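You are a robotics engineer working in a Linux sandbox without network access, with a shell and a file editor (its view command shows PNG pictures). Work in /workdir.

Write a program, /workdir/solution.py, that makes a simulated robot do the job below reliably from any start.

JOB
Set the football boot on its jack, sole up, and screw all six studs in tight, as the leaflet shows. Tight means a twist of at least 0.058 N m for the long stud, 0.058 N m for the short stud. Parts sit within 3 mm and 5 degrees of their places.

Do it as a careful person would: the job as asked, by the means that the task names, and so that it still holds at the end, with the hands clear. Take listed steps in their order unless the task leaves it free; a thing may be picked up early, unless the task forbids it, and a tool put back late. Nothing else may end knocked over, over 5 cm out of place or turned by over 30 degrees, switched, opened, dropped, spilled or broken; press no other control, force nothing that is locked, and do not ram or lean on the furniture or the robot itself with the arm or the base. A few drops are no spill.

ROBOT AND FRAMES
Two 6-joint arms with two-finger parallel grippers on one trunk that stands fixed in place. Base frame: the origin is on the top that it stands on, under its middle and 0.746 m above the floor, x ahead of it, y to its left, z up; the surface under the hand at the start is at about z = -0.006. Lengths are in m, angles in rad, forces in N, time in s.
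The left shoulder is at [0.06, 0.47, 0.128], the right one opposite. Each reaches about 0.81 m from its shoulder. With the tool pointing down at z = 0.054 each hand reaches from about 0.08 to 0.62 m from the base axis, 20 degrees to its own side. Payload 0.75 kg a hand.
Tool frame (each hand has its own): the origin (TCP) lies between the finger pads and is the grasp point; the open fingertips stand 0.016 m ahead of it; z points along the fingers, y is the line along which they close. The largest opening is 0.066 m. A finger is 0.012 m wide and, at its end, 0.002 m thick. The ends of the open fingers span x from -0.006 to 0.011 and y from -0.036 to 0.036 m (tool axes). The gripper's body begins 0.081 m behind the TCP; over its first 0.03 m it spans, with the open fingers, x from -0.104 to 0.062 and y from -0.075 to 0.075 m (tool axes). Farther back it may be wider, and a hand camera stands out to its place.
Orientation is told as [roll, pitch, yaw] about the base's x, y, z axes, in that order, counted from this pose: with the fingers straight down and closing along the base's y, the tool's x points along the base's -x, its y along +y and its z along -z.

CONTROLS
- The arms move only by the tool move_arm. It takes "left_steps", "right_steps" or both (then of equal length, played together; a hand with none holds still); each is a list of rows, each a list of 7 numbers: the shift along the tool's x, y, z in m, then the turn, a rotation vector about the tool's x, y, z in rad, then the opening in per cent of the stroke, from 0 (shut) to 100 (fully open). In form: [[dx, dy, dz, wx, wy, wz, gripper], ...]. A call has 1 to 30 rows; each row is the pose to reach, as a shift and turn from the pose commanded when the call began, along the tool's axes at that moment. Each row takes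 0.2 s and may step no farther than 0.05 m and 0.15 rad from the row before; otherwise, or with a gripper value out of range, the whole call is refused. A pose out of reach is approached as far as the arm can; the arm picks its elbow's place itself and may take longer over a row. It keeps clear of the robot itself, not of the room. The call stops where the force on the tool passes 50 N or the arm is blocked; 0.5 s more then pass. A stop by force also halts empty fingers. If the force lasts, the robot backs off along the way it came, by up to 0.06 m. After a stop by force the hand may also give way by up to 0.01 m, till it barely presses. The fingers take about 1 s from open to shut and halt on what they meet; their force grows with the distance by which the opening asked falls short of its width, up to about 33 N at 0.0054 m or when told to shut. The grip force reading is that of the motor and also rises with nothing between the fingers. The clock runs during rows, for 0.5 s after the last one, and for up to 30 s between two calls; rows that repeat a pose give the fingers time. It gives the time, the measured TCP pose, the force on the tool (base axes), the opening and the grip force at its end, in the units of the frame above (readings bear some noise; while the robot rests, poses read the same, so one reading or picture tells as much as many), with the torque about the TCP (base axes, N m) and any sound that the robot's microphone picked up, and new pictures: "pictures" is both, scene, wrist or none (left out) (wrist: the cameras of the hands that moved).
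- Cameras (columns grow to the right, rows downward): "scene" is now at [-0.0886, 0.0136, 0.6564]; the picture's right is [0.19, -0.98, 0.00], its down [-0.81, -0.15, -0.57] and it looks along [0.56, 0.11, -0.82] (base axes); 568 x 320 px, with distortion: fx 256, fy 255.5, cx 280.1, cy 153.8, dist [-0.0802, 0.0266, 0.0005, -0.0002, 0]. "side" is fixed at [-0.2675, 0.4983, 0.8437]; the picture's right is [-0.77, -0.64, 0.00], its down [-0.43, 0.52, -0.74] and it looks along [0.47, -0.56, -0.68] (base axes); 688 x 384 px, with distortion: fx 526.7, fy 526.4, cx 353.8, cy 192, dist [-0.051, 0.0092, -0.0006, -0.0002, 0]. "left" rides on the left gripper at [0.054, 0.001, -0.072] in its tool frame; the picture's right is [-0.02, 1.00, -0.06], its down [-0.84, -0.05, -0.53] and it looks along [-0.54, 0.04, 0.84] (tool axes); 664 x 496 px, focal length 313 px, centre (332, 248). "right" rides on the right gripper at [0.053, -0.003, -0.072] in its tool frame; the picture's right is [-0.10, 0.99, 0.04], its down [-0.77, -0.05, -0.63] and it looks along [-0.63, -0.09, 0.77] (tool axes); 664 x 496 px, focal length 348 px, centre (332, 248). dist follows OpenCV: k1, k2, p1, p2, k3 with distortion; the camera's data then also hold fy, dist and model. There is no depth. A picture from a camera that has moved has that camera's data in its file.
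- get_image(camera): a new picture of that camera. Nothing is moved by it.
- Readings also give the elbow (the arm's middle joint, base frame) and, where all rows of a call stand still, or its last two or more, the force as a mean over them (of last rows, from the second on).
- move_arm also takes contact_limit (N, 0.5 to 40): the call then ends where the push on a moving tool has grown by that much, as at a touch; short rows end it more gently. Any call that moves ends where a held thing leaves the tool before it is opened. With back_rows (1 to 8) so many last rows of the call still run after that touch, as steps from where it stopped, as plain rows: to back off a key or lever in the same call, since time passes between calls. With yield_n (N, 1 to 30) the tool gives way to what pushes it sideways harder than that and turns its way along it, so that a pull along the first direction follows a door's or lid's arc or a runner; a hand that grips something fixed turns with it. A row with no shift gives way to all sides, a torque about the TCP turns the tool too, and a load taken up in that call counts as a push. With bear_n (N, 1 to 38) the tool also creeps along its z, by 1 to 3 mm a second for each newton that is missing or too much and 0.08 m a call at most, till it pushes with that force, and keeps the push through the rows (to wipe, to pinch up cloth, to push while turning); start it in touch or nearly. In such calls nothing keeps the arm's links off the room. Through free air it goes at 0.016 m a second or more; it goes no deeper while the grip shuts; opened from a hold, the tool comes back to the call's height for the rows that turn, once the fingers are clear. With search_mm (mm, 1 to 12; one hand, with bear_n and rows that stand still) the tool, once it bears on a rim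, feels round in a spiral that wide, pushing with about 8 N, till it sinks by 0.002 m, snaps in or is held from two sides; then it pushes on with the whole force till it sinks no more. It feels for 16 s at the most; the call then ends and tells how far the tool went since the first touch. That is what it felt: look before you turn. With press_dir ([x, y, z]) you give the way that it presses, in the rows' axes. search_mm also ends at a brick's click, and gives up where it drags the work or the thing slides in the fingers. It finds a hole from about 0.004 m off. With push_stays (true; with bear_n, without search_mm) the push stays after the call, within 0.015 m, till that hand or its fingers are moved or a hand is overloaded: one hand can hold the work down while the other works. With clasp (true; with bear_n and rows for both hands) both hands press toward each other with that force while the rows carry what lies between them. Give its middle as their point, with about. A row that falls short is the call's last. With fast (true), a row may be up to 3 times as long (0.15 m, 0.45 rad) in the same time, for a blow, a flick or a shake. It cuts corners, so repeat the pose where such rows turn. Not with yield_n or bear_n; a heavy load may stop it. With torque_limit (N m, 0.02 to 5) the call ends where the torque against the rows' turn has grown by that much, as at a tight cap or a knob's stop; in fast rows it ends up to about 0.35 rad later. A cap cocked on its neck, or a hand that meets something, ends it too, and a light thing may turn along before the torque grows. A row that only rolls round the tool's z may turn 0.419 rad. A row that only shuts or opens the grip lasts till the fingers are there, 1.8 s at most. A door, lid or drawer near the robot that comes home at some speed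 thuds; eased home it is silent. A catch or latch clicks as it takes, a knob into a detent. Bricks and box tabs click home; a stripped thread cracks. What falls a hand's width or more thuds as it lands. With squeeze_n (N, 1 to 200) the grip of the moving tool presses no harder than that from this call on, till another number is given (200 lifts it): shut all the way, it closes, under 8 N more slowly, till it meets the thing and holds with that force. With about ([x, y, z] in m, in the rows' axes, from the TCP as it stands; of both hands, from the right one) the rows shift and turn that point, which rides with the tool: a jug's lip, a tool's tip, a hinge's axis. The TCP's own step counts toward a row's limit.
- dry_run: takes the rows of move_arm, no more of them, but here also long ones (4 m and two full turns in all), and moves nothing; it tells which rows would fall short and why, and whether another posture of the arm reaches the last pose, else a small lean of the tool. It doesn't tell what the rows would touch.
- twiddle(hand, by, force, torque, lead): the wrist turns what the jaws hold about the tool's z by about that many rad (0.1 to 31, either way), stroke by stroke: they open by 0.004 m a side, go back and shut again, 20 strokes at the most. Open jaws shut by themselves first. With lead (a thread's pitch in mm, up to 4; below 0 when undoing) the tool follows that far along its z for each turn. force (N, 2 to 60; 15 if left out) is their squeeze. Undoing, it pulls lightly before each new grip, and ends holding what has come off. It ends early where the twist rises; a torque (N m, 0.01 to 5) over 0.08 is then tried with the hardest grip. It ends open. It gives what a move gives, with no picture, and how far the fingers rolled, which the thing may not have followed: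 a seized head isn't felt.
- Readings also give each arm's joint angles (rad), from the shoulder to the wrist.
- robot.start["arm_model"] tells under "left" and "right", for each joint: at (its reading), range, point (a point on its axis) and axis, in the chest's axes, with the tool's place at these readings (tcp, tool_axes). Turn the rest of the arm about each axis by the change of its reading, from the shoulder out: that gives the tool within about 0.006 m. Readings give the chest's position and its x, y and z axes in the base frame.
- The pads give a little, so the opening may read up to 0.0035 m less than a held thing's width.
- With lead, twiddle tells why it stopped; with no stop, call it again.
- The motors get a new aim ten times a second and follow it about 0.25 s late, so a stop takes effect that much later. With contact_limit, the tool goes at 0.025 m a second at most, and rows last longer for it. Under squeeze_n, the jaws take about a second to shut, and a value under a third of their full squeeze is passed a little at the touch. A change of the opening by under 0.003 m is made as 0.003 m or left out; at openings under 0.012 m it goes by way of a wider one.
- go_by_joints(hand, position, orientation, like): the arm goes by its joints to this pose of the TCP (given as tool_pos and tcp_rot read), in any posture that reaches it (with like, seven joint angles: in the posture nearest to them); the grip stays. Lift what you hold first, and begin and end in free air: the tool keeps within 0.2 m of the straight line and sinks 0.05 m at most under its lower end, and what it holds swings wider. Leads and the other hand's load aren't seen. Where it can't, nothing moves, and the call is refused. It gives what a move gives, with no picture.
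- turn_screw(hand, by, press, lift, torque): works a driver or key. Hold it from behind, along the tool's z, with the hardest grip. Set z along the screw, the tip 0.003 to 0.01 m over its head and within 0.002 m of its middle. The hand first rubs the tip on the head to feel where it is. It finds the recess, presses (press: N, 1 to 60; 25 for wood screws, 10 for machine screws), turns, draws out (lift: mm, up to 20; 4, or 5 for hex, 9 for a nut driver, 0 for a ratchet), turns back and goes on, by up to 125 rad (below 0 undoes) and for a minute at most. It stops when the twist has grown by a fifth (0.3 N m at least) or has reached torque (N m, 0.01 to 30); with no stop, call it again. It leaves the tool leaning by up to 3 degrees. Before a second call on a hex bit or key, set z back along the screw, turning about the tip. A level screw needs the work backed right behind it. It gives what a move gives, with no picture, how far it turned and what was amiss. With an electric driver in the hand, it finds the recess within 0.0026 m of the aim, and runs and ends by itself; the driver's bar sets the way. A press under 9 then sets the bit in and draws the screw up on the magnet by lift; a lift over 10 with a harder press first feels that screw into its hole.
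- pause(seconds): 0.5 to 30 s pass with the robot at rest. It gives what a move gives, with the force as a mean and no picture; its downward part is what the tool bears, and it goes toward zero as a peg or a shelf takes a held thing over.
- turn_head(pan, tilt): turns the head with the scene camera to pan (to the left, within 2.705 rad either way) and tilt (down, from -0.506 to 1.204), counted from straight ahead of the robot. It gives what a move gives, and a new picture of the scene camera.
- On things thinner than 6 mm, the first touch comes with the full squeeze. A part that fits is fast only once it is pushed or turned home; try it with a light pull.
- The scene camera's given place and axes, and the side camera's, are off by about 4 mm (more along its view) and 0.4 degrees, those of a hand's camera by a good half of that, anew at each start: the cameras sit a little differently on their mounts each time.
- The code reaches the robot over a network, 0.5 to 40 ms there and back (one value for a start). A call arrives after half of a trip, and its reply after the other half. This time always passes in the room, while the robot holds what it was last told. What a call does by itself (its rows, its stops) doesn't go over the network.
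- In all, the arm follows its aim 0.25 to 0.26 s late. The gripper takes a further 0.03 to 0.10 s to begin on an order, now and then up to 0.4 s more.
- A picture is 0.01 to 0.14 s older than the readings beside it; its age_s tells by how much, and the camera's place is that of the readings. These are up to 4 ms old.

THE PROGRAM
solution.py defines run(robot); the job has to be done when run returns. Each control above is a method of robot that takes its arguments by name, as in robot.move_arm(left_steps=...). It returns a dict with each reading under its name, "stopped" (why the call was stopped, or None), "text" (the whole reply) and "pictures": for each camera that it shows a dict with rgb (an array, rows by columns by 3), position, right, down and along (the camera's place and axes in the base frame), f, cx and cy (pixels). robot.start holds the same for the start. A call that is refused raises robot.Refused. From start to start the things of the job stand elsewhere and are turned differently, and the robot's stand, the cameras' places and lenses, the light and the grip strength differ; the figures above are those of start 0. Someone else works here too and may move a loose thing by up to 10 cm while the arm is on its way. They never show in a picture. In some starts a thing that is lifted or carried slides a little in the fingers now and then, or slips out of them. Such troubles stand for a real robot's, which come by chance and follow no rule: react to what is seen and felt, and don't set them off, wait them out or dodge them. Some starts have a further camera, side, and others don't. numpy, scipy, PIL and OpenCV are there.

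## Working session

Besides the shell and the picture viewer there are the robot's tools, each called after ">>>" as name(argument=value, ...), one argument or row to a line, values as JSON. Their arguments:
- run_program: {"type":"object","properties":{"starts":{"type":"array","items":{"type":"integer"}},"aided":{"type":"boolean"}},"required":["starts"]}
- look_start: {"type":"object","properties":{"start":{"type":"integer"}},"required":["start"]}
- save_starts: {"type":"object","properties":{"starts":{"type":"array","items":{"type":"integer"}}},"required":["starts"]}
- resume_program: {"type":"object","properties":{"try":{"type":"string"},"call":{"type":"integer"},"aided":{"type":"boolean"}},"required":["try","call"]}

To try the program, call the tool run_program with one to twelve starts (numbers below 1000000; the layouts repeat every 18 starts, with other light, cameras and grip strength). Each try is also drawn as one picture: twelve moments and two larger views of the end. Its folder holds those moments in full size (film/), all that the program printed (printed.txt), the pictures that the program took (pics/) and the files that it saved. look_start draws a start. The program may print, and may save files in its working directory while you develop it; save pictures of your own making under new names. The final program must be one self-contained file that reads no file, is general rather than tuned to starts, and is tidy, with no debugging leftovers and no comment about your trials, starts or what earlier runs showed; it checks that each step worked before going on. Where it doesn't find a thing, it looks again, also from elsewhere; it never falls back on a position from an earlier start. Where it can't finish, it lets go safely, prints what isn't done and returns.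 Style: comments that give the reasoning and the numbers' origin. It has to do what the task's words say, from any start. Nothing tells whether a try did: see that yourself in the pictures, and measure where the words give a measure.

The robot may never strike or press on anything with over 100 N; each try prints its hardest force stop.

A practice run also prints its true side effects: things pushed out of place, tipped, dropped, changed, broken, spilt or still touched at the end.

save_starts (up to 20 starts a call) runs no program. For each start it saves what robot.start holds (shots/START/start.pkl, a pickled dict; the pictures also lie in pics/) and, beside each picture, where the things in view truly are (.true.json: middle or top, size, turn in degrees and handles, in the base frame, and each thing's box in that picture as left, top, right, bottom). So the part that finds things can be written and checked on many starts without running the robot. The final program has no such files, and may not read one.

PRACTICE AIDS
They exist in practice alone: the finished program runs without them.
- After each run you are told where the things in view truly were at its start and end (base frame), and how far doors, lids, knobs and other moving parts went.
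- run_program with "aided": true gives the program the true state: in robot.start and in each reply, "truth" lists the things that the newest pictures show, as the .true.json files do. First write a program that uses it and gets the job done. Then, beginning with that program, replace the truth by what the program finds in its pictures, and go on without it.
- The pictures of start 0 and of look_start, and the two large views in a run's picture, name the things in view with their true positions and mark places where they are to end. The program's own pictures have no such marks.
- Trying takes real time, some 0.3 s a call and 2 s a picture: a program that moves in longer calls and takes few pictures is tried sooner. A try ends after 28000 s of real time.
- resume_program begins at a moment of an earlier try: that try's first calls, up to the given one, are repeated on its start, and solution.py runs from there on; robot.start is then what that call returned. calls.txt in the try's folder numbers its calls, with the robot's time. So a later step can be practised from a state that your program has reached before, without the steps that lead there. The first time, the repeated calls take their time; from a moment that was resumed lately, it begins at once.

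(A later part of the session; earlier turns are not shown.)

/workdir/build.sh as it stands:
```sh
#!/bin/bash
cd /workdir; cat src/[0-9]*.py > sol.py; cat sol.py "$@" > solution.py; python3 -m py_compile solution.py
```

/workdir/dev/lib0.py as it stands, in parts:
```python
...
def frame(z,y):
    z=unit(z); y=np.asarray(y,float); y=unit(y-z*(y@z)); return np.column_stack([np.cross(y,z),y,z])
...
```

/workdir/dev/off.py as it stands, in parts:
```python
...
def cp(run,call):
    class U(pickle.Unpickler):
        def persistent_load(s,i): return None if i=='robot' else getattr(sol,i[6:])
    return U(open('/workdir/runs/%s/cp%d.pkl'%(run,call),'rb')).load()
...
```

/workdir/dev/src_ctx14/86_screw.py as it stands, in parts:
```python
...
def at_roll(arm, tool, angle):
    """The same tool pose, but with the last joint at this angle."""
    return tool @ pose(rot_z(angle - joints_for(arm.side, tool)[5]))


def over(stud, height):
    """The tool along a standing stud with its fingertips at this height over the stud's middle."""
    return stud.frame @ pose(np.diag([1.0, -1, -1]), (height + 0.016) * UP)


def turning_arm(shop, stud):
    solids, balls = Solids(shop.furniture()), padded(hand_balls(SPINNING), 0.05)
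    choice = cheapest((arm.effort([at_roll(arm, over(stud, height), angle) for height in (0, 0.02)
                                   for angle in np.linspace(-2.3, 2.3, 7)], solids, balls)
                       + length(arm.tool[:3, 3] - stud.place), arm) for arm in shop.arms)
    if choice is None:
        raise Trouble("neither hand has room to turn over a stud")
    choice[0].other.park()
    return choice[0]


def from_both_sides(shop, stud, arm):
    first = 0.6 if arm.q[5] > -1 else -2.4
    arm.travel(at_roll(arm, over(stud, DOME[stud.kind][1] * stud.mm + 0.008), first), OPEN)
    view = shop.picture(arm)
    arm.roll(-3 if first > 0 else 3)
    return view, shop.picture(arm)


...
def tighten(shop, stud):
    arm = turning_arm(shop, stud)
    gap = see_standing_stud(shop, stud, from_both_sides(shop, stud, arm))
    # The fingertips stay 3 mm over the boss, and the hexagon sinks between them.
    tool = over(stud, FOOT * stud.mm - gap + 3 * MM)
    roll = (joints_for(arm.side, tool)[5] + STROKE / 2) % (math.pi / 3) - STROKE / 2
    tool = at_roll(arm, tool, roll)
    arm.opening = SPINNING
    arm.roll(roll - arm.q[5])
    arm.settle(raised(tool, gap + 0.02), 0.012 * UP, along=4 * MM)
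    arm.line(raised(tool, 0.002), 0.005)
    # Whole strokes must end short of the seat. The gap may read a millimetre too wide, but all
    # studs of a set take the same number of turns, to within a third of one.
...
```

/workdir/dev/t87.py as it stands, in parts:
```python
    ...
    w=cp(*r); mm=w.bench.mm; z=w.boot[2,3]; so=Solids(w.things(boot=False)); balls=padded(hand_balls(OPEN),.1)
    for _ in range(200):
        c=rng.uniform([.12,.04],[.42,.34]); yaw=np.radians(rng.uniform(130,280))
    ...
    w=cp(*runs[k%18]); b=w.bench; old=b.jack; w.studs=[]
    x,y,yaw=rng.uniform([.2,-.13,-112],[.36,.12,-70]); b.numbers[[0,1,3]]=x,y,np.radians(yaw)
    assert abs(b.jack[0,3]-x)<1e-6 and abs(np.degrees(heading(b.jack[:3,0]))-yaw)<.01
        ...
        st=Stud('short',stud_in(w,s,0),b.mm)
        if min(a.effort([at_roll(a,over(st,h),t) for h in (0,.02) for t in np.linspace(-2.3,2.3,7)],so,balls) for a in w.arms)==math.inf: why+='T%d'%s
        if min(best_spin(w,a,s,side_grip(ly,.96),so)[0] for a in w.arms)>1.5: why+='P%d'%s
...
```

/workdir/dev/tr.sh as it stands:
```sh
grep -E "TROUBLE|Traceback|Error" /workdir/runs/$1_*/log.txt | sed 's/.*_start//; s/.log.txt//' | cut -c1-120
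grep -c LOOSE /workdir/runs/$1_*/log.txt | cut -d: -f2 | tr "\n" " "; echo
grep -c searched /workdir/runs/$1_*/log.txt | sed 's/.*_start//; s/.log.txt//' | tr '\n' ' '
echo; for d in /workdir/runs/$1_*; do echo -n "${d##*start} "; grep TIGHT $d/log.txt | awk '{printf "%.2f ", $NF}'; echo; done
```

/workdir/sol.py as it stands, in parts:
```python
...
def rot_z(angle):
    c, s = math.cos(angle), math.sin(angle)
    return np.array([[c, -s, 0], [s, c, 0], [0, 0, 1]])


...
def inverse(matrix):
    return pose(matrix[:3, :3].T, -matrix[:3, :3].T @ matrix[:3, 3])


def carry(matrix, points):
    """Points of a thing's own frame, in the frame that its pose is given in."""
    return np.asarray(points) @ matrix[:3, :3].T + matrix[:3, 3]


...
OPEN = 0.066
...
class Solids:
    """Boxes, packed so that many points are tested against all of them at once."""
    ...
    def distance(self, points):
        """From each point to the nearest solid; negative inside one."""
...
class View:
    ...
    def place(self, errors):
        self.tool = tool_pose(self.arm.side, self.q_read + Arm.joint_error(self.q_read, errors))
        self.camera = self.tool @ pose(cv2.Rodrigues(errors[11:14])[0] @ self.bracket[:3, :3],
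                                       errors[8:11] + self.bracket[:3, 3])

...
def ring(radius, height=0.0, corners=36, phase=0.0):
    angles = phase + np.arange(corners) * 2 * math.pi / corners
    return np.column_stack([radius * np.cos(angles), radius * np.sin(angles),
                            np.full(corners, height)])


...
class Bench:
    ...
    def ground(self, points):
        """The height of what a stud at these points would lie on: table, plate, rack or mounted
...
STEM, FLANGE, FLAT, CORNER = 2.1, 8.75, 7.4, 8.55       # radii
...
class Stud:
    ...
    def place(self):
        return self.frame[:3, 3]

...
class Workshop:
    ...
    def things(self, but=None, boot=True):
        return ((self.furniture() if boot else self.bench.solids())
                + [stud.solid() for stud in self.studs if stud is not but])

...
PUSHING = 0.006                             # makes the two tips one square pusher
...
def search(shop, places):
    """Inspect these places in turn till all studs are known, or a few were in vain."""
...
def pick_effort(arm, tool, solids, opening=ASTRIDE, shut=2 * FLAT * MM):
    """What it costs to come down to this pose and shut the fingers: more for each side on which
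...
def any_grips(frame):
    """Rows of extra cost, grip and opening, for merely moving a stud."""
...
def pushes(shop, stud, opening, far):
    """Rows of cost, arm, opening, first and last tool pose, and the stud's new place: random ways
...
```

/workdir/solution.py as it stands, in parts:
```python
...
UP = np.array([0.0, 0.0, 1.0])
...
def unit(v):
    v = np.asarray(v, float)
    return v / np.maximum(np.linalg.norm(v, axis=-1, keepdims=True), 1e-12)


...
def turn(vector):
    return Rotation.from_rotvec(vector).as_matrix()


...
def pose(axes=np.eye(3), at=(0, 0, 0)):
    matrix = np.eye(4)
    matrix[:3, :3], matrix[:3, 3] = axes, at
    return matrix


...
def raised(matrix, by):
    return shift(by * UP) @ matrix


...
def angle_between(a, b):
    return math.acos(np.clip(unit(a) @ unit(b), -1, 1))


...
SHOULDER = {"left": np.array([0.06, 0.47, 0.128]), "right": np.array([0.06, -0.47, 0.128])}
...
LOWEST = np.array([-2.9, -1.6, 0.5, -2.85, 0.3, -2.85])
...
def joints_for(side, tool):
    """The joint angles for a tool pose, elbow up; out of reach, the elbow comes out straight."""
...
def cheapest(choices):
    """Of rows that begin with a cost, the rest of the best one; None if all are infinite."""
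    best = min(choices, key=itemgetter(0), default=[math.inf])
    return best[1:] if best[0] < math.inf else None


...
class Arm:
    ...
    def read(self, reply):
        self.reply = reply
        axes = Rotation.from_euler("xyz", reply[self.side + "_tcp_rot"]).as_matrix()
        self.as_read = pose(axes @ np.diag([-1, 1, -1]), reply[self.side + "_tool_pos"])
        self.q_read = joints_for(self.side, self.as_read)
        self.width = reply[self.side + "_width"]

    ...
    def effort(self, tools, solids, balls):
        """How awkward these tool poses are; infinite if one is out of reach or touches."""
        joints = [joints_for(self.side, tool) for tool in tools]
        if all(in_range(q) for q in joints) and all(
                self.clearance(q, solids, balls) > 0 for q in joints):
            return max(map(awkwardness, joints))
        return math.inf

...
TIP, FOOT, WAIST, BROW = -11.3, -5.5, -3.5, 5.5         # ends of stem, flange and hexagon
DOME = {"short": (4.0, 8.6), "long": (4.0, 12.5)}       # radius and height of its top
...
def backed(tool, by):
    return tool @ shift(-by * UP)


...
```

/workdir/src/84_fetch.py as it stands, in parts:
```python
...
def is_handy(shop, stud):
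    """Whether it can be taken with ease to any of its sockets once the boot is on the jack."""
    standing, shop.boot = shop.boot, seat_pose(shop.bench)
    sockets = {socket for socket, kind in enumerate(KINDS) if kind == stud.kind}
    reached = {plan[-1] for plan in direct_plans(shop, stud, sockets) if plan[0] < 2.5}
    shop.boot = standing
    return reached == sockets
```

```bash
cd /workdir && python3 - <<'E'
p='src/86_screw.py'; s=open(p).read()
def sub(a,b):
    global s
    assert s.count(a)==1,a
    s=s.replace(a,b)
sub('''def over(stud, height):
    """The tool along a standing stud with its fingertips at this height over the stud's middle."""
    return stud.frame @ pose(np.diag([1.0, -1, -1]), (height + 0.016) * UP)
''','''def over(arm, stud, height):
    """The tool along a standing stud with its fingertips at this height over the stud's middle.
    At the very end of its reach it leans a little toward the shoulder, which the pads take up."""
    hinge = unit(np.cross(stud.place - SHOULDER[arm.side], UP))
    for lean in np.linspace(0, 0.07, 15):
        tool = backed(pose(turn(lean * hinge) @ stud.frame[:3, :3] * [1, -1, -1], stud.place), 0.016)
        if joints_for(arm.side, raised(tool, 0.02))[2] > LOWEST[2]:
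            break
    return raised(tool, height)
''')
sub('''    choice = cheapest((arm.effort([at_roll(arm, over(stud, height), angle) for height in (0, 0.02)
                                   for angle in np.linspace(-2.3, 2.3, 7)], solids, balls)
''','''    choice = cheapest((arm.effort([at_roll(arm, over(arm, stud, height), angle) for height in (0, 0.02)
                                   for angle in np.linspace(-2.3, 2.3, 7)], solids, balls)
                       + 20 * angle_between(over(arm, stud, 0)[:3, 2], -UP)
''')
sub("over(stud, DOME","over(arm, stud, DOME")
sub("over(stud, FOOT","over(arm, stud, FOOT")
open(p,'w').write(s)
E
grep -n "over(" src/*.py | grep -v "def \|hover" | cut -c1-120
cat > dev/e52.py <<'E'
def over(arm, stud, height):
    hinge = unit(np.cross(stud.place - SHOULDER[arm.side], UP))
    lean=(0.035,0.07)[stud.socket%2]
    return raised(backed(pose(turn(lean * hinge) @ stud.frame[:3, :3] * [1, -1, -1], stud.place), 0.016),height)
E
./build.sh dev/dbg.py dev/e52.py; cd dev; sed -i 's/over(st,h)/over(a,st,h)/; s/range(200)/range(0)/; s/rng.uniform(\[.2,-.13,-112\],\[.36,.12,-70\])/rng.uniform([.33,-.13,-112],[.385,.12,-70]) if k%2 else rng.uniform([.18,-.15,-115],[.22,.14,-65])/' t87.py; python3 t87.py
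```

```text
src/86_screw.py:152:    choice = cheapest((arm.effort([at_roll(arm, over(arm, stud, height), angle) for height in (0, 0.
src/86_screw.py:154:                       + 20 * angle_between(over(arm, stud, 0)[:3, 2], -UP)
src/86_screw.py:164:    arm.travel(at_roll(arm, over(arm, stud, DOME[stud.kind][1] * stud.mm + 0.008), first), OPEN)
src/86_screw.py:268:    tool = over(arm, stud, FOOT * stud.mm - gap + 3 * MM)
0 0 []
6 [(0.38, -0.05, -94, 'T5'), (0.37, 0.02, -73, 'T3'), (0.37, -0.06, -106, 'T5'), (0.37, 0.02, -111, 'T3'), (0.38, -0.05, -111, 'T5'), (0.37, 0.07, -74, 'T1')]
```

>>> run_program(
  starts=[1,7,8,10],
  aided=true,
)

```text
start 1: the program ran to its end; ended at 1372 s after 896 calls; force stops 0; side effects: none; picture: runs/069_start1/film.png
truly, at the start (base frame, m): football boot middle [0.365, 0.205, 0.028], turned 166.0 degrees; long stud middle [0.23, -0.145, -0.003], turned 159.0 degrees; long stud middle [0.444, 0.109, -0.003], turned 175.0 degrees; short stud middle [0.306, 0.016, 0.007], turned 74.0 degrees; short stud middle [0.21, -0.217, -0.003], turned 19.0 degrees; short stud middle [0.223, -0.004, -0.003], turned -59.0 degrees; short stud middle [0.475, 0.043, -0.003], turned 160.0 degrees; leaflet middle [0.605, 0.038, 0.123], turned -91.0 degrees
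truly, at the end (base frame, m): football boot middle [0.328, 0.041, 0.058], turned -91.0 degrees; long stud middle [0.317, 0.102, 0.102], turned -117.0 degrees; long stud middle [0.349, 0.101, 0.102], turned 2.0 degrees; short stud middle [0.349, 0.026, 0.099], turned 65.0 degrees; short stud middle [0.344, -0.017, 0.099], turned -40.0 degrees; short stud middle [0.306, -0.016, 0.099], turned -178.0 degrees; short stud middle [0.31, 0.026, 0.099], turned -159.0 degrees
Done: the boot sits on its jack and all six studs are tight.

start 7: the program ran to its end; ended at 1413 s after 869 calls; force stops 0; side effects: none; picture: runs/069_start7/film.png
truly, at the start (base frame, m): football boot middle [0.287, 0.248, 0.032], turned -110.0 degrees; long stud middle [0.265, -0.012, 0.001], turned -67.0 degrees; long stud middle [0.237, 0.04, 0.001], turned 105.0 degrees; short stud middle [0.224, -0.047, 0.001], turned -122.0 degrees; short stud middle [0.47, -0.179, 0.001], turned 62.0 degrees; short stud middle [0.286, 0.102, 0.01], turned 49.0 degrees; short stud middle [0.483, -0.114, 0.001], turned -61.0 degrees; leaflet middle [0.612, 0.174, 0.126], turned -80.0 degrees
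truly, at the end (base frame, m): football boot middle [0.318, 0.059, 0.061], turned -83.0 degrees; long stud middle [0.299, 0.118, 0.105], turned 5.0 degrees; long stud middle [0.331, 0.121, 0.105], turned -162.0 degrees; short stud middle [0.302, 0.042, 0.102], turned -38.0 degrees; short stud middle [0.342, 0.004, 0.102], turned 66.0 degrees; short stud middle [0.341, 0.046, 0.103], turned 150.0 degrees; short stud middle [0.304, -0.001, 0.102], turned 83.0 degrees
Done: the boot sits on its jack and all six studs are tight.

start 8: the program ran to its end; ended at 1548 s after 896 calls; force stops 0; side effects: none; picture: runs/069_start8/film.png
truly, at the start (base frame, m): football boot middle [0.276, 0.222, 0.037], turned -154.0 degrees; long stud middle [0.194, -0.173, 0.005], turned 167.0 degrees; long stud middle [0.287, -0.052, 0.015], turned -51.0 degrees; short stud middle [0.308, -0.163, 0.005], turned 40.0 degrees; short stud middle [0.368, -0.079, 0.005], turned 149.0 degrees; short stud middle [0.229, 0.08, 0.005], turned 148.0 degrees; short stud middle [0.291, -0.323, 0.005], turned 81.0 degrees; leaflet middle [0.532, -0.184, 0.131], turned -98.0 degrees
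truly, at the end (base frame, m): football boot middle [0.29, -0.026, 0.066], turned -98.0 degrees; long stud middle [0.287, 0.037, 0.111], turned 134.0 degrees; long stud middle [0.319, 0.033, 0.111], turned -97.0 degrees; short stud middle [0.271, -0.038, 0.109], turned 122.0 degrees; short stud middle [0.261, -0.08, 0.108], turned 116.0 degrees; short stud middle [0.31, -0.044, 0.109], turned 13.0 degrees; short stud middle [0.3, -0.086, 0.109], turned -92.0 degrees; leaflet middle [0.532, -0.184, 0.131], turned -98.0 degrees
Done: the boot sits on its jack and all six studs are tight.

start 10: the program ran to its end; ended at 1312 s after 855 calls; force stops 0; side effects: none; picture: runs/069_start10/film.png
truly, at the start (base frame, m): football boot middle [0.219, 0.256, 0.033], turned -104.0 degrees; long stud middle [0.378, -0.231, 0.001], turned 82.0 degrees; long stud middle [0.285, -0.225, 0.001], turned 105.0 degrees; short stud middle [0.405, 0.096, 0.001], turned -136.0 degrees; short stud middle [0.398, -0.054, 0.001], turned -13.0 degrees; short stud middle [0.281, 0.056, 0.01], turned -9.0 degrees; short stud middle [0.207, -0.093, 0.001], turned -161.0 degrees; leaflet middle [0.581, 0.027, 0.126], turned -90.0 degrees
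truly, at the end (base frame, m): football boot middle [0.283, 0.037, 0.064], turned -90.0 degrees; long stud middle [0.27, 0.101, 0.11], turned 114.0 degrees; long stud middle [0.304, 0.1, 0.11], turned -161.0 degrees; short stud middle [0.305, 0.021, 0.108], turned 27.0 degrees; short stud middle [0.264, 0.021, 0.108], turned 139.0 degrees; short stud middle [0.26, -0.024, 0.108], turned -178.0 degrees; short stud middle [0.301, -0.024, 0.108], turned -101.0 degrees
Done: the boot sits on its jack and all six studs are tight.
```

```bash
cd /workdir && bash dev/tr.sh 069; grep -h readings runs/069_*/log.txt | awk '{printf "%s/%s ",$4,$5}'
```

```text
1: 651  838 TROUBLE the right arm was stopped in row 5 (right hand): the held thing left the tool; the commanded pose is
1: 736  915 TROUBLE a long stud stops sooner than the others
10: 400  555 TROUBLE a short stud stops sooner than the others
7:  91  150 TROUBLE a short stud no longer lies as it was seen
7: 563  747 TROUBLE the fingers have no hold on the standing stud
3 1 0 0 
1:1 10:1 7:2 8:1 
1 5.97 5.98 5.96 5.96 5.80 6.00 
10 5.48 5.17 5.12 5.16 5.14 5.18 
7 6.63 6.62 6.61 6.54 6.61 6.62 
8 6.12 6.13 6.12 6.13 6.11 6.12 
0.230/0.238 0.282/0.238 0.242/0.238 0.287/0.058 0.248/0.238 0.299/0.058 0.270/0.238 0.236/0.238 0.226/0.058 0.240/0.058 0.287/0.058 0.216/0.238 0.238/0.058 0.244/0.238 0.246/0.058 0.197/0.058 0.237/0.058 0.241/0.238 0.191/0.058 0.235/0.058 0.196/0.058 0.373/0.238 0.308/0.238 0.300/0.238 0.385/0.238 0.297/0.238 0.330/0.238 0.312/0.238 0.255/0.058 0.281/0.238 0.231/0.238 0.231/0.238 0.269/0.058 0.288/0.238 0.271/0.238 
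```

```bash
cd /workdir; f(){ awk -v a=$2 -v b=$3 '$1>=a && $1<=b' runs/$1/log.txt | sed 's/^ *\([0-9]*\) *[0-9]* /\1 /; s/ \+/ /g; s/ sag.*//; s/est y.*//; s/^[0-9]* step //; s/ g[0-9]* F.*//' | grep -v " socket \| so \|in hand" | cut -c1-70 | tr '\n' ';'; echo; echo; }; f 069_start1 640 760; f 069_start10 160 305
```

```text
649 ! move_arm ['stopped in row 5 (right hand): the held thing left th;651 TROUBLE the right arm was stopped in row 5 (right hand): the held ;651 checkpoint 651 started;657 standing 68 0.495 0.396 [-0.43 0.02 10.44] gap 5.272 0.055 ;664 regrip [-0. -0.21 -0.7 ] w13.8;670 regrip [-0.5 0.6 -0.31] w13.8;675 regrip [ 0.4 -0.12 -0.07] w13.8;679 regrip [-0.69 0.38 -0.28] w13.8;684 regrip [-0.89 -0.43 -0.29] w13.4;688 regrip [ 0.41 -0.65 -0.14] w13.8;692 regrip [ 0.7 -1.64 0.14] w13.8;696 regrip [ 0.32 -0.24 0.26] w13.1;0 13.1 0.12;0 13.1 0.11;0 13.1 0.08;0 13.1 0.12;0 13.1 0.10;0 13.1 0.09;0 13.0 0.06;0 13.0 0.12;0 13.0 0.09;0 13.0 0.07;0 13.0 0.08;0 13.0 0.08;0 13.0 0.06;0 13.0 0.09;0 13.0 0.10;0 13.0 0.06;0 13.0 0.05;0 13.0 0.10;0 13.1 0.06;0 13.1 0.06;0 13.1 0.14;0 13.1 0.11;721 regrip [-1.07 0.44 -0.44] w13.0;0 13.4 0.43;725 readings 0.236 0.238 0.104 5.746;1 13.9 0.40;729 readings 0.226 0.058 0.104 5.760;736 standing 70 0.449 0.491 [-0.36 0.01 5.32] gap 0.146 -0.027 ;736 TROUBLE a long stud stops sooner than the others;736 checkpoint 736 started;740 standing 72 0.431 0.464 [-0.4 0.15 5.53] gap 0.359 0.002 ;746 regrip [-0.52 -0.19 0.01] w13.0;0 13.8 0.37;750 readings 0.240 0.058 0.104 5.797;757 standing 74 0.431 0.509 [-0.36 0.14 5.58] gap 0.415 -0.025 ;757 TIGHT long 4 5.797;757 checkpoint 757 next stud;757 plan left 5 slant 80.000;760 pick 76 left long 1.189 [ 0.08 -0.26 0.03] [ -0.22 -0.36 -23.74] 1;

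164 standing 42 0.569 0.615 [-0.1 0.07 10.65] gap 5.195 -0.023 ;173 regrip [-0.59 -0.5 0.84] w14.4;178 regrip [-0.01 0.9 -0.08] w14.4;182 regrip [-1.3 0.08 0.56] w14.4;189 regrip [ 0.21 0.8 -1.25] w16.0;195 regrip [ 0.51 1.67 -0. ] w14.4;201 regrip [-0.28 0.18 -0.4 ] w13.6;0 13.6 0.12;0 13.6 0.08;0 13.6 0.10;0 14.0 0.10;0 14.0 0.17;0 14.0 0.13;0 14.0 0.05;0 14.0 0.09;0 14.0 0.12;0 14.0 0.05;0 13.6 0.11;0 13.6 0.10;0 13.6 0.06;0 13.6 0.07;0 13.6 0.09;0 13.6 0.13;0 13.6 0.12;0 13.6 0.11;0 13.6 0.09;0 14.0 0.16;0 14.0 0.13;0 14.0 0.13;0 14.0 0.15;0 14.0 0.12;230 regrip [ 0.32 0.19 -0.33] w14.0;0 14.0 0.08;0 14.0 0.05;0 14.0 0.08;0 14.0 0.11;0 14.0 0.10;0 14.0 0.10;0 14.0 0.12;0 13.6 0.09;0 13.6 0.09;0 13.6 0.12;0 13.6 0.09;0 13.6 0.13;0 13.6 0.12;0 14.0 0.06;0 14.0 0.10;0 14.0 0.07;0 14.0 0.10;0 14.0 0.08;0 14.0 0.03;0 14.0 0.14;0 14.0 0.11;256 regrip [-0.49 -0.31 0.66] w14.0;0 14.0 0.10;0 14.0 0.11;0 14.0 0.11;0 14.0 0.12;0 14.0 0.11;0 13.6 0.11;0 13.6 0.13;0 13.6 0.16;0 14.0 0.31;1 14.0 0.35;269 readings 0.216 0.238 0.109 5.468;1 14.4 0.31;273 readings 0.238 0.058 0.109 5.482;280 standing 44 0.607 0.591 [-0.05 0.18 5.63] gap 0.167 0.035 ;280 TIGHT short 3 5.482;280 checkpoint 280 next stud;280 plan right 1 slant 55.000;285 pick 46 right short 1.628 [ 0.35 -0.18 0.38] [ 3.14 -3.64 -26.05] ;292 gripped [-1.63 0.44 -0.6 ] 0.015;305 down [-1.17 -0.85 -0.37] [ 0.09 0.63 -2.79] w15.2;
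```

```bash
cd /workdir && ./build.sh dev/dbg.py && cd dev && cat > t88.py <<'E'
from off import *
import glob,re,sys,time
rng=np.random.default_rng(int(sys.argv[1])); runs=[]
for d in sorted(glob.glob('/workdir/runs/060_*')+glob.glob('/workdir/runs/063_*'))[:18]:
    m=re.search(r'checkpoint (\d+) surveyed',open(d+'/log.txt').read()); runs.append((d[-3:],cp(d.split('/')[-1],int(m[1]))))
t0=time.time(); n=0; ng=0
while time.time()-t0<520:
    name,w=runs[rng.integers(len(runs))]; b=w.bench
    p=np.r_[rng.uniform([.07,-.36],[.5,.17]),0]
    g=b.ground(p+ring(0.009))
    if len(np.unique(g))>1: continue
    p[2]=g[0]+FLAT*b.mm
    s=Stud('short',pose(rot_z(rng.uniform(0,6.28))@turn([math.pi/2,0,0]),p),b.mm); w.studs=[s]
    so=Solids(w.things(but=s))
    if so.distance(p+ring(0.0095)).min()<0 or abs(carry(inverse(b.jack),p)[1])>.19: continue
    n+=1
    c=min(e+pick_effort(a,s.frame@gr,so,o) for e,gr,o in any_grips(s.frame) for a in w.arms)
    if c<math.inf: continue
    ng+=1
    if any(x[0]<math.inf for x in pushes(w,s,PUSHING,.03)) or any(x[0]<math.inf for x in pushes(w,s,OPEN,.016)): continue
    print(name,np.round(p[:2]*1e3),'jack',np.round(carry(inverse(b.jack),p)[:2]*1e3),'boot',np.round(carry(inverse(w.boot),p)[:2]*1e3),flush=True)
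print('n',n,ng)
E
(python3 t88.py 1 > o1.txt 2>&1 &); timeout 570 python3 t88.py 2 > o2.txt 2>&1; sleep 8; cat o1.txt o2.txt | tail -40
```

```text
n 2202 28
n 2047 39
```

```bash
cd /workdir && sed -n '147,200p' src/40_bench.py; grep -n "grid(" src/50_boot.py src/60_studs.py | cut -c1-170
```

```text
    def find_roughly(self, view):
        """Jack and rack in the head's picture: a dark slab with a wooden one beside it."""
        table = table_colour(view)
        wood = woodiness(view)
        dark = np.clip(2 * np.log((table[1] + 8) / (view.rgb[..., 1] + 8.0)), -0.5, 1)
        dark *= (1 - wood) * ~is_blue(view.rgb)

        def slab(image, size, rows, width):
            poses = flat_poses(rows, -0.005)
            return (mean_under(view, image, poses, rim(size, -width))
                    - mean_under(view, image, poses, rim(size, width)))

        rows = grid(np.arange(0.08, 0.56, 0.015), np.arange(-0.45, 0.45, 0.015),
                    np.arange(0, math.pi, 0.2)).reshape(-1, 3)
        rack, rack_fit = climb(lambda rows: slab(wood, RACK, rows, 3) + slab(wood, RACK, rows, 7),
                               rows[np.argmax(slab(wood, RACK, rows, 14))], [0.007, 0.007, 0.1], 12)
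        rows = np.array([(*(rack[:2] - APART * rot_z(way)[:2, 0]), way)
                         for way in (rack[2], rack[2] - math.pi)])
        jack, jack_fit = climb(lambda rows: slab(dark, PLATE, rows, 4) + slab(dark, PLATE, rows, 8),
                               rows[np.argmax(slab(dark, PLATE, rows, 10))], [0.004, 0.004, 0.02])
        if rack_fit < 0.7 or jack_fit < 0.2:
            return False
        self.guess = np.array([*jack[:2], -0.005, jack[2], 0.98, APART, 0, 0])
        self.numbers = self.guess.copy()
        return True

    def find_leaflet(self, view):
        """The leaflet in the head's picture: far more red light than the green table gives."""
        white = np.clip(np.log((view.rgb[..., 0] + 8.0) / (table_colour(view)[0] + 8)) / 0.45, 0, 1)
        edge = outline(SHEET, 0.025)[0]
        outward = unit(edge - SHEET.mean(0))

        def score(rows, width):
            poses = flat_poses(rows, self.table)
            return (mean_under(view, white, poses, edge - width * outward)
                    - mean_under(view, white, poses, edge + width * outward))

        rows = grid(np.arange(0.24, 0.7, 0.02), np.arange(-0.4, 0.4, 0.02),
                    np.arange(-0.9, 0.9, 0.1)).reshape(-1, 3)
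        starts = rows[np.argsort(-score(rows, 0.02))[:4]]
        best, fit = max((climb(lambda rows: score(rows, 0.004) + score(rows, 0.01), start,
                               [0.012, 0.012, 0.05], 10) for start in starts), key=itemgetter(1))
        if fit > 0.6:
            self.leaflet = flat_poses(best[None], self.table)[0]
        return fit > 0.6

    def note_holes(self, view, reach):
        """Pick the rack's holes out of a picture whose camera may point well off."""
        holes = self.landmarks(self.numbers)[:6]
        radius = 2.5 * MM * view.pixels_per_m(holes.mean(0))
        wood = blur(woodiness(view), 3 * radius)
        spots = view.spots(-np.log(view.rgb[..., 0] + 20.0), radius * np.array([0.6, 0.9, 1.3]),
                           np.where(wood > 0.6, 0.08, np.inf))
        pairs = match_pattern(view, holes, spots, reach, 3 + 25 * reach)
src/50_boot.py:222:    rows = grid(steps, steps, [0], [-0.03, 0, 0.03]).reshape(-1, 4)
src/60_studs.py:152:        window = grid(steps, steps)[..., ::-1] + view.project(self.place)
src/60_studs.py:220:    places = grid(np.arange(0, 0.62, 0.003), np.arange(-0.5, 0.4, 0.003), [0.0, 1.0])
```

```bash
cd /workdir/dev && sed 's/(\\d+) surveyed/(\\d+) next stud/; s/p=np.r_\[rng.uniform(\[.07,-.36\],\[.5,.17\]),0\]/p=carry(b.jack,np.r_[rng.uniform([-.11,-.07],[.13,.07]),0])/; s/<520/<400/' t88.py | sed "s/^    print(name.*/    print(np.round(carry(inverse(b.jack),p)[:2]*1e3).astype(int),end='',flush=True)/" > t89.py; (python3 t89.py 1 > o1.txt 2>&1 &); timeout 570 python3 t89.py 2 > o2.txt 2>&1; sleep 15; cat o1.txt o2.txt | tail -40
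```

```text
[-74  -2][-20 -11][  7 -40][-24  20][ 25 -16][ 34 -30][19 -7][-10  -5][ 10 -11][-17   8][9 3][  6 -17][  5 -16][ -4 -12][23 10][ 24 -11][40 42]n 95 39
[24 30][31 18][-16  10][34 -9][ 21 -27][-28 -18][21 25][-14   3][-5 17][-8 29][14 16][ 28 -10][ 32 -19]n 116 46
```

```bash
cd /workdir && for f in $(grep -l "no longer lies" runs/0[3456]*/log.txt); do echo -n "${f:5:12} "; grep -A14 "no longer lies" $f | grep "inspect\|TROUBLE" | awk '$3=="TROUBLE"{printf "@%s ",$1; t=1} $3=="inspect"&&$6>0.8&&t{match($0,/\[[^]]*\]/); printf "%s ",substr($0,RSTART,RLENGTH); t=0}' | sed 's/ \+/ /g; s/\.[0-9]*//g'; echo -n "; "; done; cd dev; cat > t90.py <<'E'
from off import *
import glob,re
out=[];n=0
for d in sorted(glob.glob('/workdir/runs/05[129]_*')+glob.glob('/workdir/runs/06[03]_*')):
    m=re.search(r'checkpoint (\d+) cleared',open(d+'/log.txt').read())
    if not m: continue
    w=cp(d.split('/')[-1],int(m[1])); n+=1
    out+=[(d[-3:],*np.round(carry(inverse(w.bench.jack),s.place)*1e3).astype(int).tolist()) for s in w.studs if s.place[2]>w.bench.table+.013]
print(n,out)
E
python3 t90.py
```

```text
030_start39/ @108 [ 397 -266 3 ] ; 030_start47/ @185 ; 030_start51/ @827 [ 160 -105 3 ] ; 034_start66/ @163 ; 035_start75/ @104 [ 391 -138 2 ] ; 035_start79/ @682 ; 038_start90/ @347 ; 038_start93/ @293 @305 ; 039_start105 @345 ; 039_start116 @304 ; 051_start143 @52 [ 77 -34 0] ; 052_start144 @167 ; 052_start145 @132 ; 052_start147 @326 ; 052_start149 @65 [119 60 6] ; 052_start152 @563 [ 211 -283 5] ; 059_start157 @262 ; 059_start162 @73 [238 -19 11] ; 060_start216 @525 [ 282 -363 1] ; 060_start218 @153 @792 [142 43 3] ; 063_start226 @444 [408 38 -2] ; 063_start229 @493 [362 -5 2] ; 069_start7/l @91 [ 496 -269 -1] ; 60 [('137', 64, -30, 16), ('153', 64, 52, 17), ('173',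 72, -24, 16), ('221', 53, 20, 17), ('225', 64, 53, 17), ('227', 61, -41, 16)]
```

```bash
cd /workdir && python3 - <<'E'
p='src/84_fetch.py'; s=open(p).read()
def sub(a,b):
    global s
    assert s.count(a)==1,a
    s=s.replace(a,b)
sub('''once the boot is on the jack."""
    standing, shop.boot''','''once the boot is on the jack."""
    if shop.bench.ground(stud.place) > shop.bench.table:
        return False        # from the jack's plate, a touch could roll it under the boot
    standing, shop.boot''')
open(p,'w').write(s)
E
sed -n '100,112p' src/40_bench.py; ./build.sh dev/dbg.py
```

```text
    def ground(self, points):
        """The height of what a stud at these points would lie on: table, plate, rack or mounted
        sole. Within 4 mm of a slab there is no room for it on the table."""
        height = np.full(np.shape(points)[:-1], self.table)
        for frame, size, rounding in ((self.jack, PLATE, 14), (self.rack, RACK, 6)):
            local = np.abs(carry(inverse(frame), points)[..., :2]) / self.mm
            beside = np.linalg.norm(np.maximum(local - size[:2] + rounding, 0), axis=-1) - rounding
            height = np.where(beside < 4, self.table + size[2] * self.mm, height)
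        sole = self.table + (SEAT + LAST_TOP - SOLE[0, 2]) * self.mm
        return np.where(points[..., 2] > sole, sole, height)

    def sheet(self):
        """The leaflet and its stand; and a wall that may be right behind, square to the jack."""
```

>>> run_program(
  starts=[246,247,248,249,250,251,252,253,254,255,261,263],
)

```text
start 246: the program ran to its end; ended at 1440 s after 930 calls; force stops 0; side effects: none; picture: runs/070_start246/film.png
truly, at the start (base frame, m): football boot middle [0.208, 0.14, 0.034], turned -138.0 degrees; long stud middle [0.213, -0.081, 0.002], turned 7.0 degrees; long stud middle [0.369, -0.038, 0.002], turned 11.0 degrees; short stud middle [0.281, -0.045, 0.011], turned -5.0 degrees; short stud middle [0.27, 0.007, 0.012], turned -68.0 degrees; short stud middle [0.38, -0.176, 0.002], turned -93.0 degrees; short stud middle [0.188, -0.14, 0.002], turned -96.0 degrees; leaflet middle [0.529, 0.081, 0.127], turned -71.0 degrees
truly, at the end (base frame, m): football boot middle [0.264, -0.015, 0.064], turned -83.0 degrees; long stud middle [0.277, 0.05, 0.109], turned 137.0 degrees; long stud middle [0.244, 0.046, 0.11], turned 143.0 degrees; short stud middle [0.288, -0.027, 0.107], turned -17.0 degrees; short stud middle [0.25, -0.076, 0.107], turned 111.0 degrees; short stud middle [0.248, -0.032, 0.107], turned 66.0 degrees; short stud middle [0.29, -0.071, 0.107], turned -131.0 degrees
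Done: the boot sits on its jack and all six studs are tight.

start 247: the program ran to its end; ended at 1351 s after 849 calls; force stops 0; side effects: none; picture: runs/070_start247/film.png
truly, at the start (base frame, m): football boot middle [0.363, 0.158, 0.034], turned -167.0 degrees; long stud middle [0.28, 0.068, 0.002], turned -93.0 degrees; long stud middle [0.175, 0.052, 0.002], turned -126.0 degrees; short stud middle [0.333, -0.101, 0.002], turned 142.0 degrees; short stud middle [0.117, -0.195, 0.002], turned -161.0 degrees; short stud middle [0.396, -0.045, 0.002], turned -58.0 degrees; short stud middle [0.388, 0.037, 0.002], turned -30.0 degrees; leaflet middle [0.537, -0.117, 0.128], turned -99.0 degrees
truly, at the end (base frame, m): football boot middle [0.255, -0.033, 0.065], turned -106.0 degrees; long stud middle [0.259, 0.031, 0.11], turned 2.0 degrees; long stud middle [0.291, 0.022, 0.11], turned -99.0 degrees; short stud middle [0.218, -0.084, 0.107], turned 147.0 degrees; short stud middle [0.256, -0.095, 0.108], turned -65.0 degrees; short stud middle [0.233, -0.043, 0.108], turned 155.0 degrees; short stud middle [0.271, -0.054, 0.108], turned -88.0 degrees
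Done: the boot sits on its jack and all six studs are tight.

start 248: the program ran to its end; ended at 1467 s after 892 calls; force stops 0; side effects: none; picture: runs/070_start248/film.png
truly, at the start (base frame, m): football boot middle [0.236, 0.244, 0.035], turned 175.0 degrees; long stud middle [0.315, -0.022, 0.003], turned 5.0 degrees; long stud middle [0.193, -0.117, 0.003], turned 5.0 degrees; short stud middle [0.254, -0.109, 0.003], turned -33.0 degrees; short stud middle [0.373, -0.168, 0.003], turned -127.0 degrees; short stud middle [0.175, -0.012, 0.003], turned 19.0 degrees; short stud middle [0.288, 0.106, 0.003], turned -176.0 degrees; leaflet middle [0.524, -0.055, 0.128], turned -95.0 degrees
truly, at the end (base frame, m): football boot middle [0.239, -0.001, 0.066], turned -97.0 degrees; long stud middle [0.234, 0.065, 0.113], turned 23.0 degrees; long stud middle [0.268, 0.06, 0.113], turned 128.0 degrees; short stud middle [0.209, -0.058, 0.11], turned -116.0 degrees; short stud middle [0.25, -0.063, 0.11], turned -117.0 degrees; short stud middle [0.259, -0.019, 0.11], turned -9.0 degrees; short stud middle [0.218, -0.014, 0.11], turned -6.0 degrees
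Done: the boot sits on its jack and all six studs are tight.

start 249: the program ran to its end; ended at 1578 s after 1006 calls; force stops 0; side effects: none; picture: runs/070_start249/film.png
truly, at the start (base frame, m): football boot middle [0.155, 0.234, 0.038], turned -175.0 degrees; long stud middle [0.184, -0.168, 0.006], turned -51.0 degrees; long stud middle [0.414, -0.069, 0.006], turned 37.0 degrees; short stud middle [0.228, -0.29, 0.006], turned 100.0 degrees; short stud middle [0.269, 0.0, 0.016], turned -180.0 degrees; short stud middle [0.336, 0.09, 0.006], turned -157.0 degrees; short stud middle [0.221, -0.112, 0.006], turned 48.0 degrees; leaflet middle [0.532, 0.055, 0.131], turned -84.0 degrees
truly, at the end (base frame, m): football boot middle [0.247, 0.025, 0.069], turned -83.0 degrees; long stud middle [0.226, 0.086, 0.115], turned 4.0 degrees; long stud middle [0.26, 0.091, 0.115], turned 135.0 degrees; short stud middle [0.231, 0.007, 0.113], turned 74.0 degrees; short stud middle [0.271, 0.012, 0.113], turned -62.0 degrees; short stud middle [0.233, -0.038, 0.112], turned 84.0 degrees; short stud middle [0.274, -0.033, 0.112], turned -114.0 degrees
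Done: the boot sits on its jack and all six studs are tight.

start 250: the program ran to its end; ended at 1322 s after 819 calls; force stops 0; side effects: none; picture: runs/070_start250/film.png
truly, at the start (base frame, m): football boot middle [0.265, 0.266, 0.036], turned -132.0 degrees; long stud middle [0.223, 0.044, 0.005], turned -34.0 degrees; long stud middle [0.171, -0.087, 0.005], turned 53.0 degrees; short stud middle [0.434, -0.138, 0.005], turned -119.0 degrees; short stud middle [0.276, 0.085, 0.014], turned 164.0 degrees; short stud middle [0.421, 0.127, 0.005], turned -69.0 degrees; short stud middle [0.33, -0.224, 0.005], turned 38.0 degrees; leaflet middle [0.605, 0.098, 0.13], turned -87.0 degrees
truly, at the end (base frame, m): football boot middle [0.291, 0.079, 0.066], turned -88.0 degrees; long stud middle [0.309, 0.142, 0.111], turned -21.0 degrees; long stud middle [0.276, 0.14, 0.111], turned -31.0 degrees; short stud middle [0.312, 0.021, 0.109], turned -115.0 degrees; short stud middle [0.314, 0.064, 0.109], turned -33.0 degrees; short stud middle [0.274, 0.063, 0.109], turned 140.0 degrees; short stud middle [0.272, 0.019, 0.109], turned 134.0 degrees
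Done: the boot sits on its jack and all six studs are tight.

start 251: the program ran to its end; ended at 1482 s after 928 calls; force stops 0; side effects: none; picture: runs/070_start251/film.png
truly, at the start (base frame, m): football boot middle [0.173, 0.209, 0.033], turned -134.0 degrees; long stud middle [0.094, -0.102, 0.001], turned 89.0 degrees; long stud middle [0.127, -0.245, 0.001], turned -179.0 degrees; short stud middle [0.372, 0.034, 0.001], turned 112.0 degrees; short stud middle [0.091, -0.159, 0.001], turned -101.0 degrees; short stud middle [0.163, 0.009, 0.001], turned 109.0 degrees; short stud middle [0.161, -0.268, 0.001], turned -127.0 degrees
truly, at the end (base frame, m): football boot middle [0.242, 0.015, 0.064], turned -99.0 degrees; long stud middle [0.273, 0.075, 0.11], turned -75.0 degrees; long stud middle [0.24, 0.081, 0.11], turned 3.0 degrees; short stud middle [0.251, -0.047, 0.107], turned -49.0 degrees; short stud middle [0.211, -0.041, 0.107], turned -9.0 degrees; short stud middle [0.262, -0.004, 0.108], turned -177.0 degrees; short stud middle [0.221, 0.003, 0.108], turned 119.0 degrees
Done: the boot sits on its jack and all six studs are tight.

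start 252: the program ran to its end; ended at 1443 s after 939 calls; force stops 0; side effects: none; picture: runs/070_start252/film.png
truly, at the start (base frame, m): football boot middle [0.278, 0.179, 0.034], turned -162.0 degrees; long stud middle [0.246, -0.271, 0.002], turned -180.0 degrees; long stud middle [0.353, -0.266, 0.002], turned 103.0 degrees; short stud middle [0.303, 0.022, 0.011], turned 146.0 degrees; short stud middle [0.208, -0.091, 0.002], turned 4.0 degrees; short stud middle [0.258, -0.305, 0.002], turned -148.0 degrees; short stud middle [0.328, -0.31, 0.002], turned -128.0 degrees; leaflet middle [0.494, -0.037, 0.127], turned -77.0 degrees
truly, at the end (base frame, m): football boot middle [0.263, -0.015, 0.065], turned -78.0 degrees; long stud middle [0.237, 0.045, 0.112], turned -85.0 degrees; long stud middle [0.271, 0.052, 0.112], turned -56.0 degrees; short stud middle [0.249, -0.034, 0.109], turned -69.0 degrees; short stud middle [0.254, -0.079, 0.109], turned 77.0 degrees; short stud middle [0.295, -0.07, 0.109], turned 106.0 degrees; short stud middle [0.289, -0.026, 0.109], turned 101.0 degrees
Done: the boot sits on its jack and all six studs are tight.

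start 253: the program ran to its end; ended at 1391 s after 877 calls; force stops 0; side effects: none; picture: runs/070_start253/film.png
truly, at the start (base frame, m): football boot middle [0.365, 0.205, 0.028], turned 166.0 degrees; long stud middle [0.23, -0.145, -0.003], turned 159.0 degrees; long stud middle [0.444, 0.109, -0.003], turned 175.0 degrees; short stud middle [0.306, 0.016, 0.007], turned 74.0 degrees; short stud middle [0.21, -0.217, -0.003], turned 19.0 degrees; short stud middle [0.223, -0.004, -0.003], turned -59.0 degrees; short stud middle [0.475, 0.043, -0.003], turned 160.0 degrees; leaflet middle [0.605, 0.038, 0.123], turned -91.0 degrees
truly, at the end (base frame, m): football boot middle [0.327, 0.041, 0.058], turned -92.0 degrees; long stud middle [0.318, 0.102, 0.102], turned -147.0 degrees; long stud middle [0.35, 0.101, 0.101], turned 40.0 degrees; short stud middle [0.349, 0.025, 0.099], turned 35.0 degrees; short stud middle [0.31, 0.027, 0.1], turned -159.0 degrees; short stud middle [0.344, -0.017, 0.099], turned -49.0 degrees; short stud middle [0.305, -0.016, 0.099], turned -162.0 degrees
Done: the boot sits on its jack and all six studs are tight.

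start 254: the program ran to its end; ended at 1330 s after 841 calls; force stops 0; side effects: none; picture: runs/070_start254/film.png
truly, at the start (base frame, m): football boot middle [0.244, 0.239, 0.035], turned 150.0 degrees; long stud middle [0.143, 0.042, 0.003], turned 59.0 degrees; long stud middle [0.261, -0.28, 0.003], turned 76.0 degrees; short stud middle [0.107, -0.066, 0.003], turned -162.0 degrees; short stud middle [0.322, -0.028, 0.003], turned 168.0 degrees; short stud middle [0.294, -0.166, 0.003], turned 3.0 degrees; short stud middle [0.144, -0.25, 0.003], turned 143.0 degrees; leaflet middle [0.486, -0.096, 0.128], turned -107.0 degrees
truly, at the end (base frame, m): football boot middle [0.246, 0.004, 0.065], turned -105.0 degrees; long stud middle [0.25, 0.067, 0.11], turned -146.0 degrees; long stud middle [0.282, 0.059, 0.11], turned -152.0 degrees; short stud middle [0.225, -0.007, 0.108], turned -171.0 degrees; short stud middle [0.21, -0.048, 0.107], turned -3.0 degrees; short stud middle [0.263, -0.017, 0.107], turned -14.0 degrees; short stud middle [0.249, -0.058, 0.107], turned -12.0 degrees
Done: the boot sits on its jack and all six studs are tight.

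start 255: the program ran to its end; ended at 1372 s after 863 calls; force stops 0; side effects: none; picture: runs/070_start255/film.png
truly, at the start (base frame, m): football boot middle [0.241, 0.068, 0.035], turned -172.0 degrees; long stud middle [0.208, -0.017, 0.004], turned 18.0 degrees; long stud middle [0.294, -0.23, 0.004], turned 125.0 degrees; short stud middle [0.348, -0.079, 0.004], turned -94.0 degrees; short stud middle [0.35, -0.211, 0.004], turned -153.0 degrees; short stud middle [0.343, -0.126, 0.004], turned -113.0 degrees; short stud middle [0.125, -0.242, 0.004], turned 139.0 degrees; leaflet middle [0.551, -0.174, 0.129], turned -99.0 degrees
truly, at the end (base frame, m): football boot middle [0.262, -0.095, 0.065], turned -106.0 degrees; long stud middle [0.267, -0.032, 0.11], turned -86.0 degrees; long stud middle [0.299, -0.041, 0.11], turned 53.0 degrees; short stud middle [0.226, -0.145, 0.108], turned -105.0 degrees; short stud middle [0.264, -0.156, 0.108], turned 46.0 degrees; short stud middle [0.241, -0.105, 0.108], turned -98.0 degrees; short stud middle [0.279, -0.115, 0.108], turned 100.0 degrees; leaflet middle [0.551, -0.174, 0.129], turned -99.0 degrees
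Done: the boot sits on its jack and all six studs are tight.

start 261: the program ran to its end; ended at 1467 s after 966 calls; force stops 0; side effects: none; picture: runs/070_start261/film.png
truly, at the start (base frame, m): football boot middle [0.226, 0.215, 0.039], turned -118.0 degrees; long stud middle [0.277, -0.036, 0.016], turned 35.0 degrees; long stud middle [0.282, -0.301, 0.006], turned 55.0 degrees; short stud middle [0.344, -0.071, 0.016], turned 7.0 degrees; short stud middle [0.315, -0.12, 0.006], turned -107.0 degrees; short stud middle [0.247, 0.047, 0.016], turned 64.0 degrees; short stud middle [0.234, -0.223, 0.006], turned 134.0 degrees; leaflet middle [0.524, 0.059, 0.132], turned -60.0 degrees
truly, at the end (base frame, m): football boot middle [0.273, -0.023, 0.069], turned -77.0 degrees; long stud middle [0.28, 0.043, 0.115], turned -3.0 degrees; long stud middle [0.247, 0.036, 0.115], turned -3.0 degrees; short stud middle [0.265, -0.086, 0.112], turned 114.0 degrees; short stud middle [0.259, -0.042, 0.112], turned -48.0 degrees; short stud middle [0.299, -0.033, 0.113], turned -134.0 degrees; short stud middle [0.305, -0.077, 0.112], turned 107.0 degrees
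Done: the boot sits on its jack and all six studs are tight.

start 263: the program ran to its end; ended at 1426 s after 848 calls; force stops 0; side effects: none; picture: runs/070_start263/film.png
truly, at the start (base frame, m): football boot middle [0.359, 0.169, 0.03], turned 176.0 degrees; long stud middle [0.336, -0.125, -0.001], turned 157.0 degrees; long stud middle [0.253, -0.013, 0.008], turned 175.0 degrees; short stud middle [0.357, -0.234, -0.001], turned 121.0 degrees; short stud middle [0.155, 0.024, -0.001], turned 52.0 degrees; short stud middle [0.247, -0.091, 0.008], turned -151.0 degrees; short stud middle [0.106, -0.209, -0.001], turned -177.0 degrees; leaflet middle [0.522, -0.101, 0.124], turned -100.0 degrees
truly, at the end (base frame, m): football boot middle [0.254, -0.022, 0.06], turned -99.0 degrees; long stud middle [0.252, 0.041, 0.105], turned 155.0 degrees; long stud middle [0.284, 0.036, 0.105], turned 164.0 degrees; short stud middle [0.262, -0.083, 0.102], turned 82.0 degrees; short stud middle [0.273, -0.04, 0.102], turned -179.0 degrees; short stud middle [0.224, -0.076, 0.102], turned -53.0 degrees; short stud middle [0.234, -0.034, 0.102], turned -75.0 degrees
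Done: the boot sits on its jack and all six studs are tight.
```

```bash
cd /workdir; bash dev/tr.sh 070
```

```text
246: 165  372 TROUBLE a short stud no longer lies as it was seen
247: 263  479 TROUBLE the fingers have no hold on the standing stud
249: 824 1142 TROUBLE the long stud has fallen out of its socket
250: 163  390 TROUBLE the right arm was stopped in row 4 (right hand): the held thing left the tool; the commanded pose 
252: 257  489 TROUBLE a short stud no longer lies as it was seen
255: 650  906 TROUBLE a long stud no longer lies as it was seen
263: 146  352 TROUBLE the fingers did not close on the short stud
0 0 0 4 0 2 0 0 0 0 1 1 
246:1 247:1 248:1 249:1 250:2 251:1 252:2 253:1 254:1 255:1 261:1 263:1 
246 5.18 5.17 5.17 5.15 5.19 5.80 
247 6.14 6.07 6.07 6.05 6.18 6.07 
248 6.17 6.16 6.16 6.22 6.18 6.18 
249 5.30 5.27 5.29 5.29 5.28 5.21 
250 5.12 5.16 5.13 5.13 5.13 5.13 
251 6.61 6.63 6.61 6.60 6.63 6.61 
252 6.72 6.70 6.64 7.03 6.70 6.69 
253 5.97 5.98 5.96 5.96 5.96 5.98 
254 5.88 5.86 5.87 5.89 5.86 5.91 
255 5.72 5.72 5.71 5.72 5.73 5.67 
261 6.57 6.56 6.55 6.58 6.59 6.56 
263 4.67 4.69 4.72 4.67 4.67 4.68 
```

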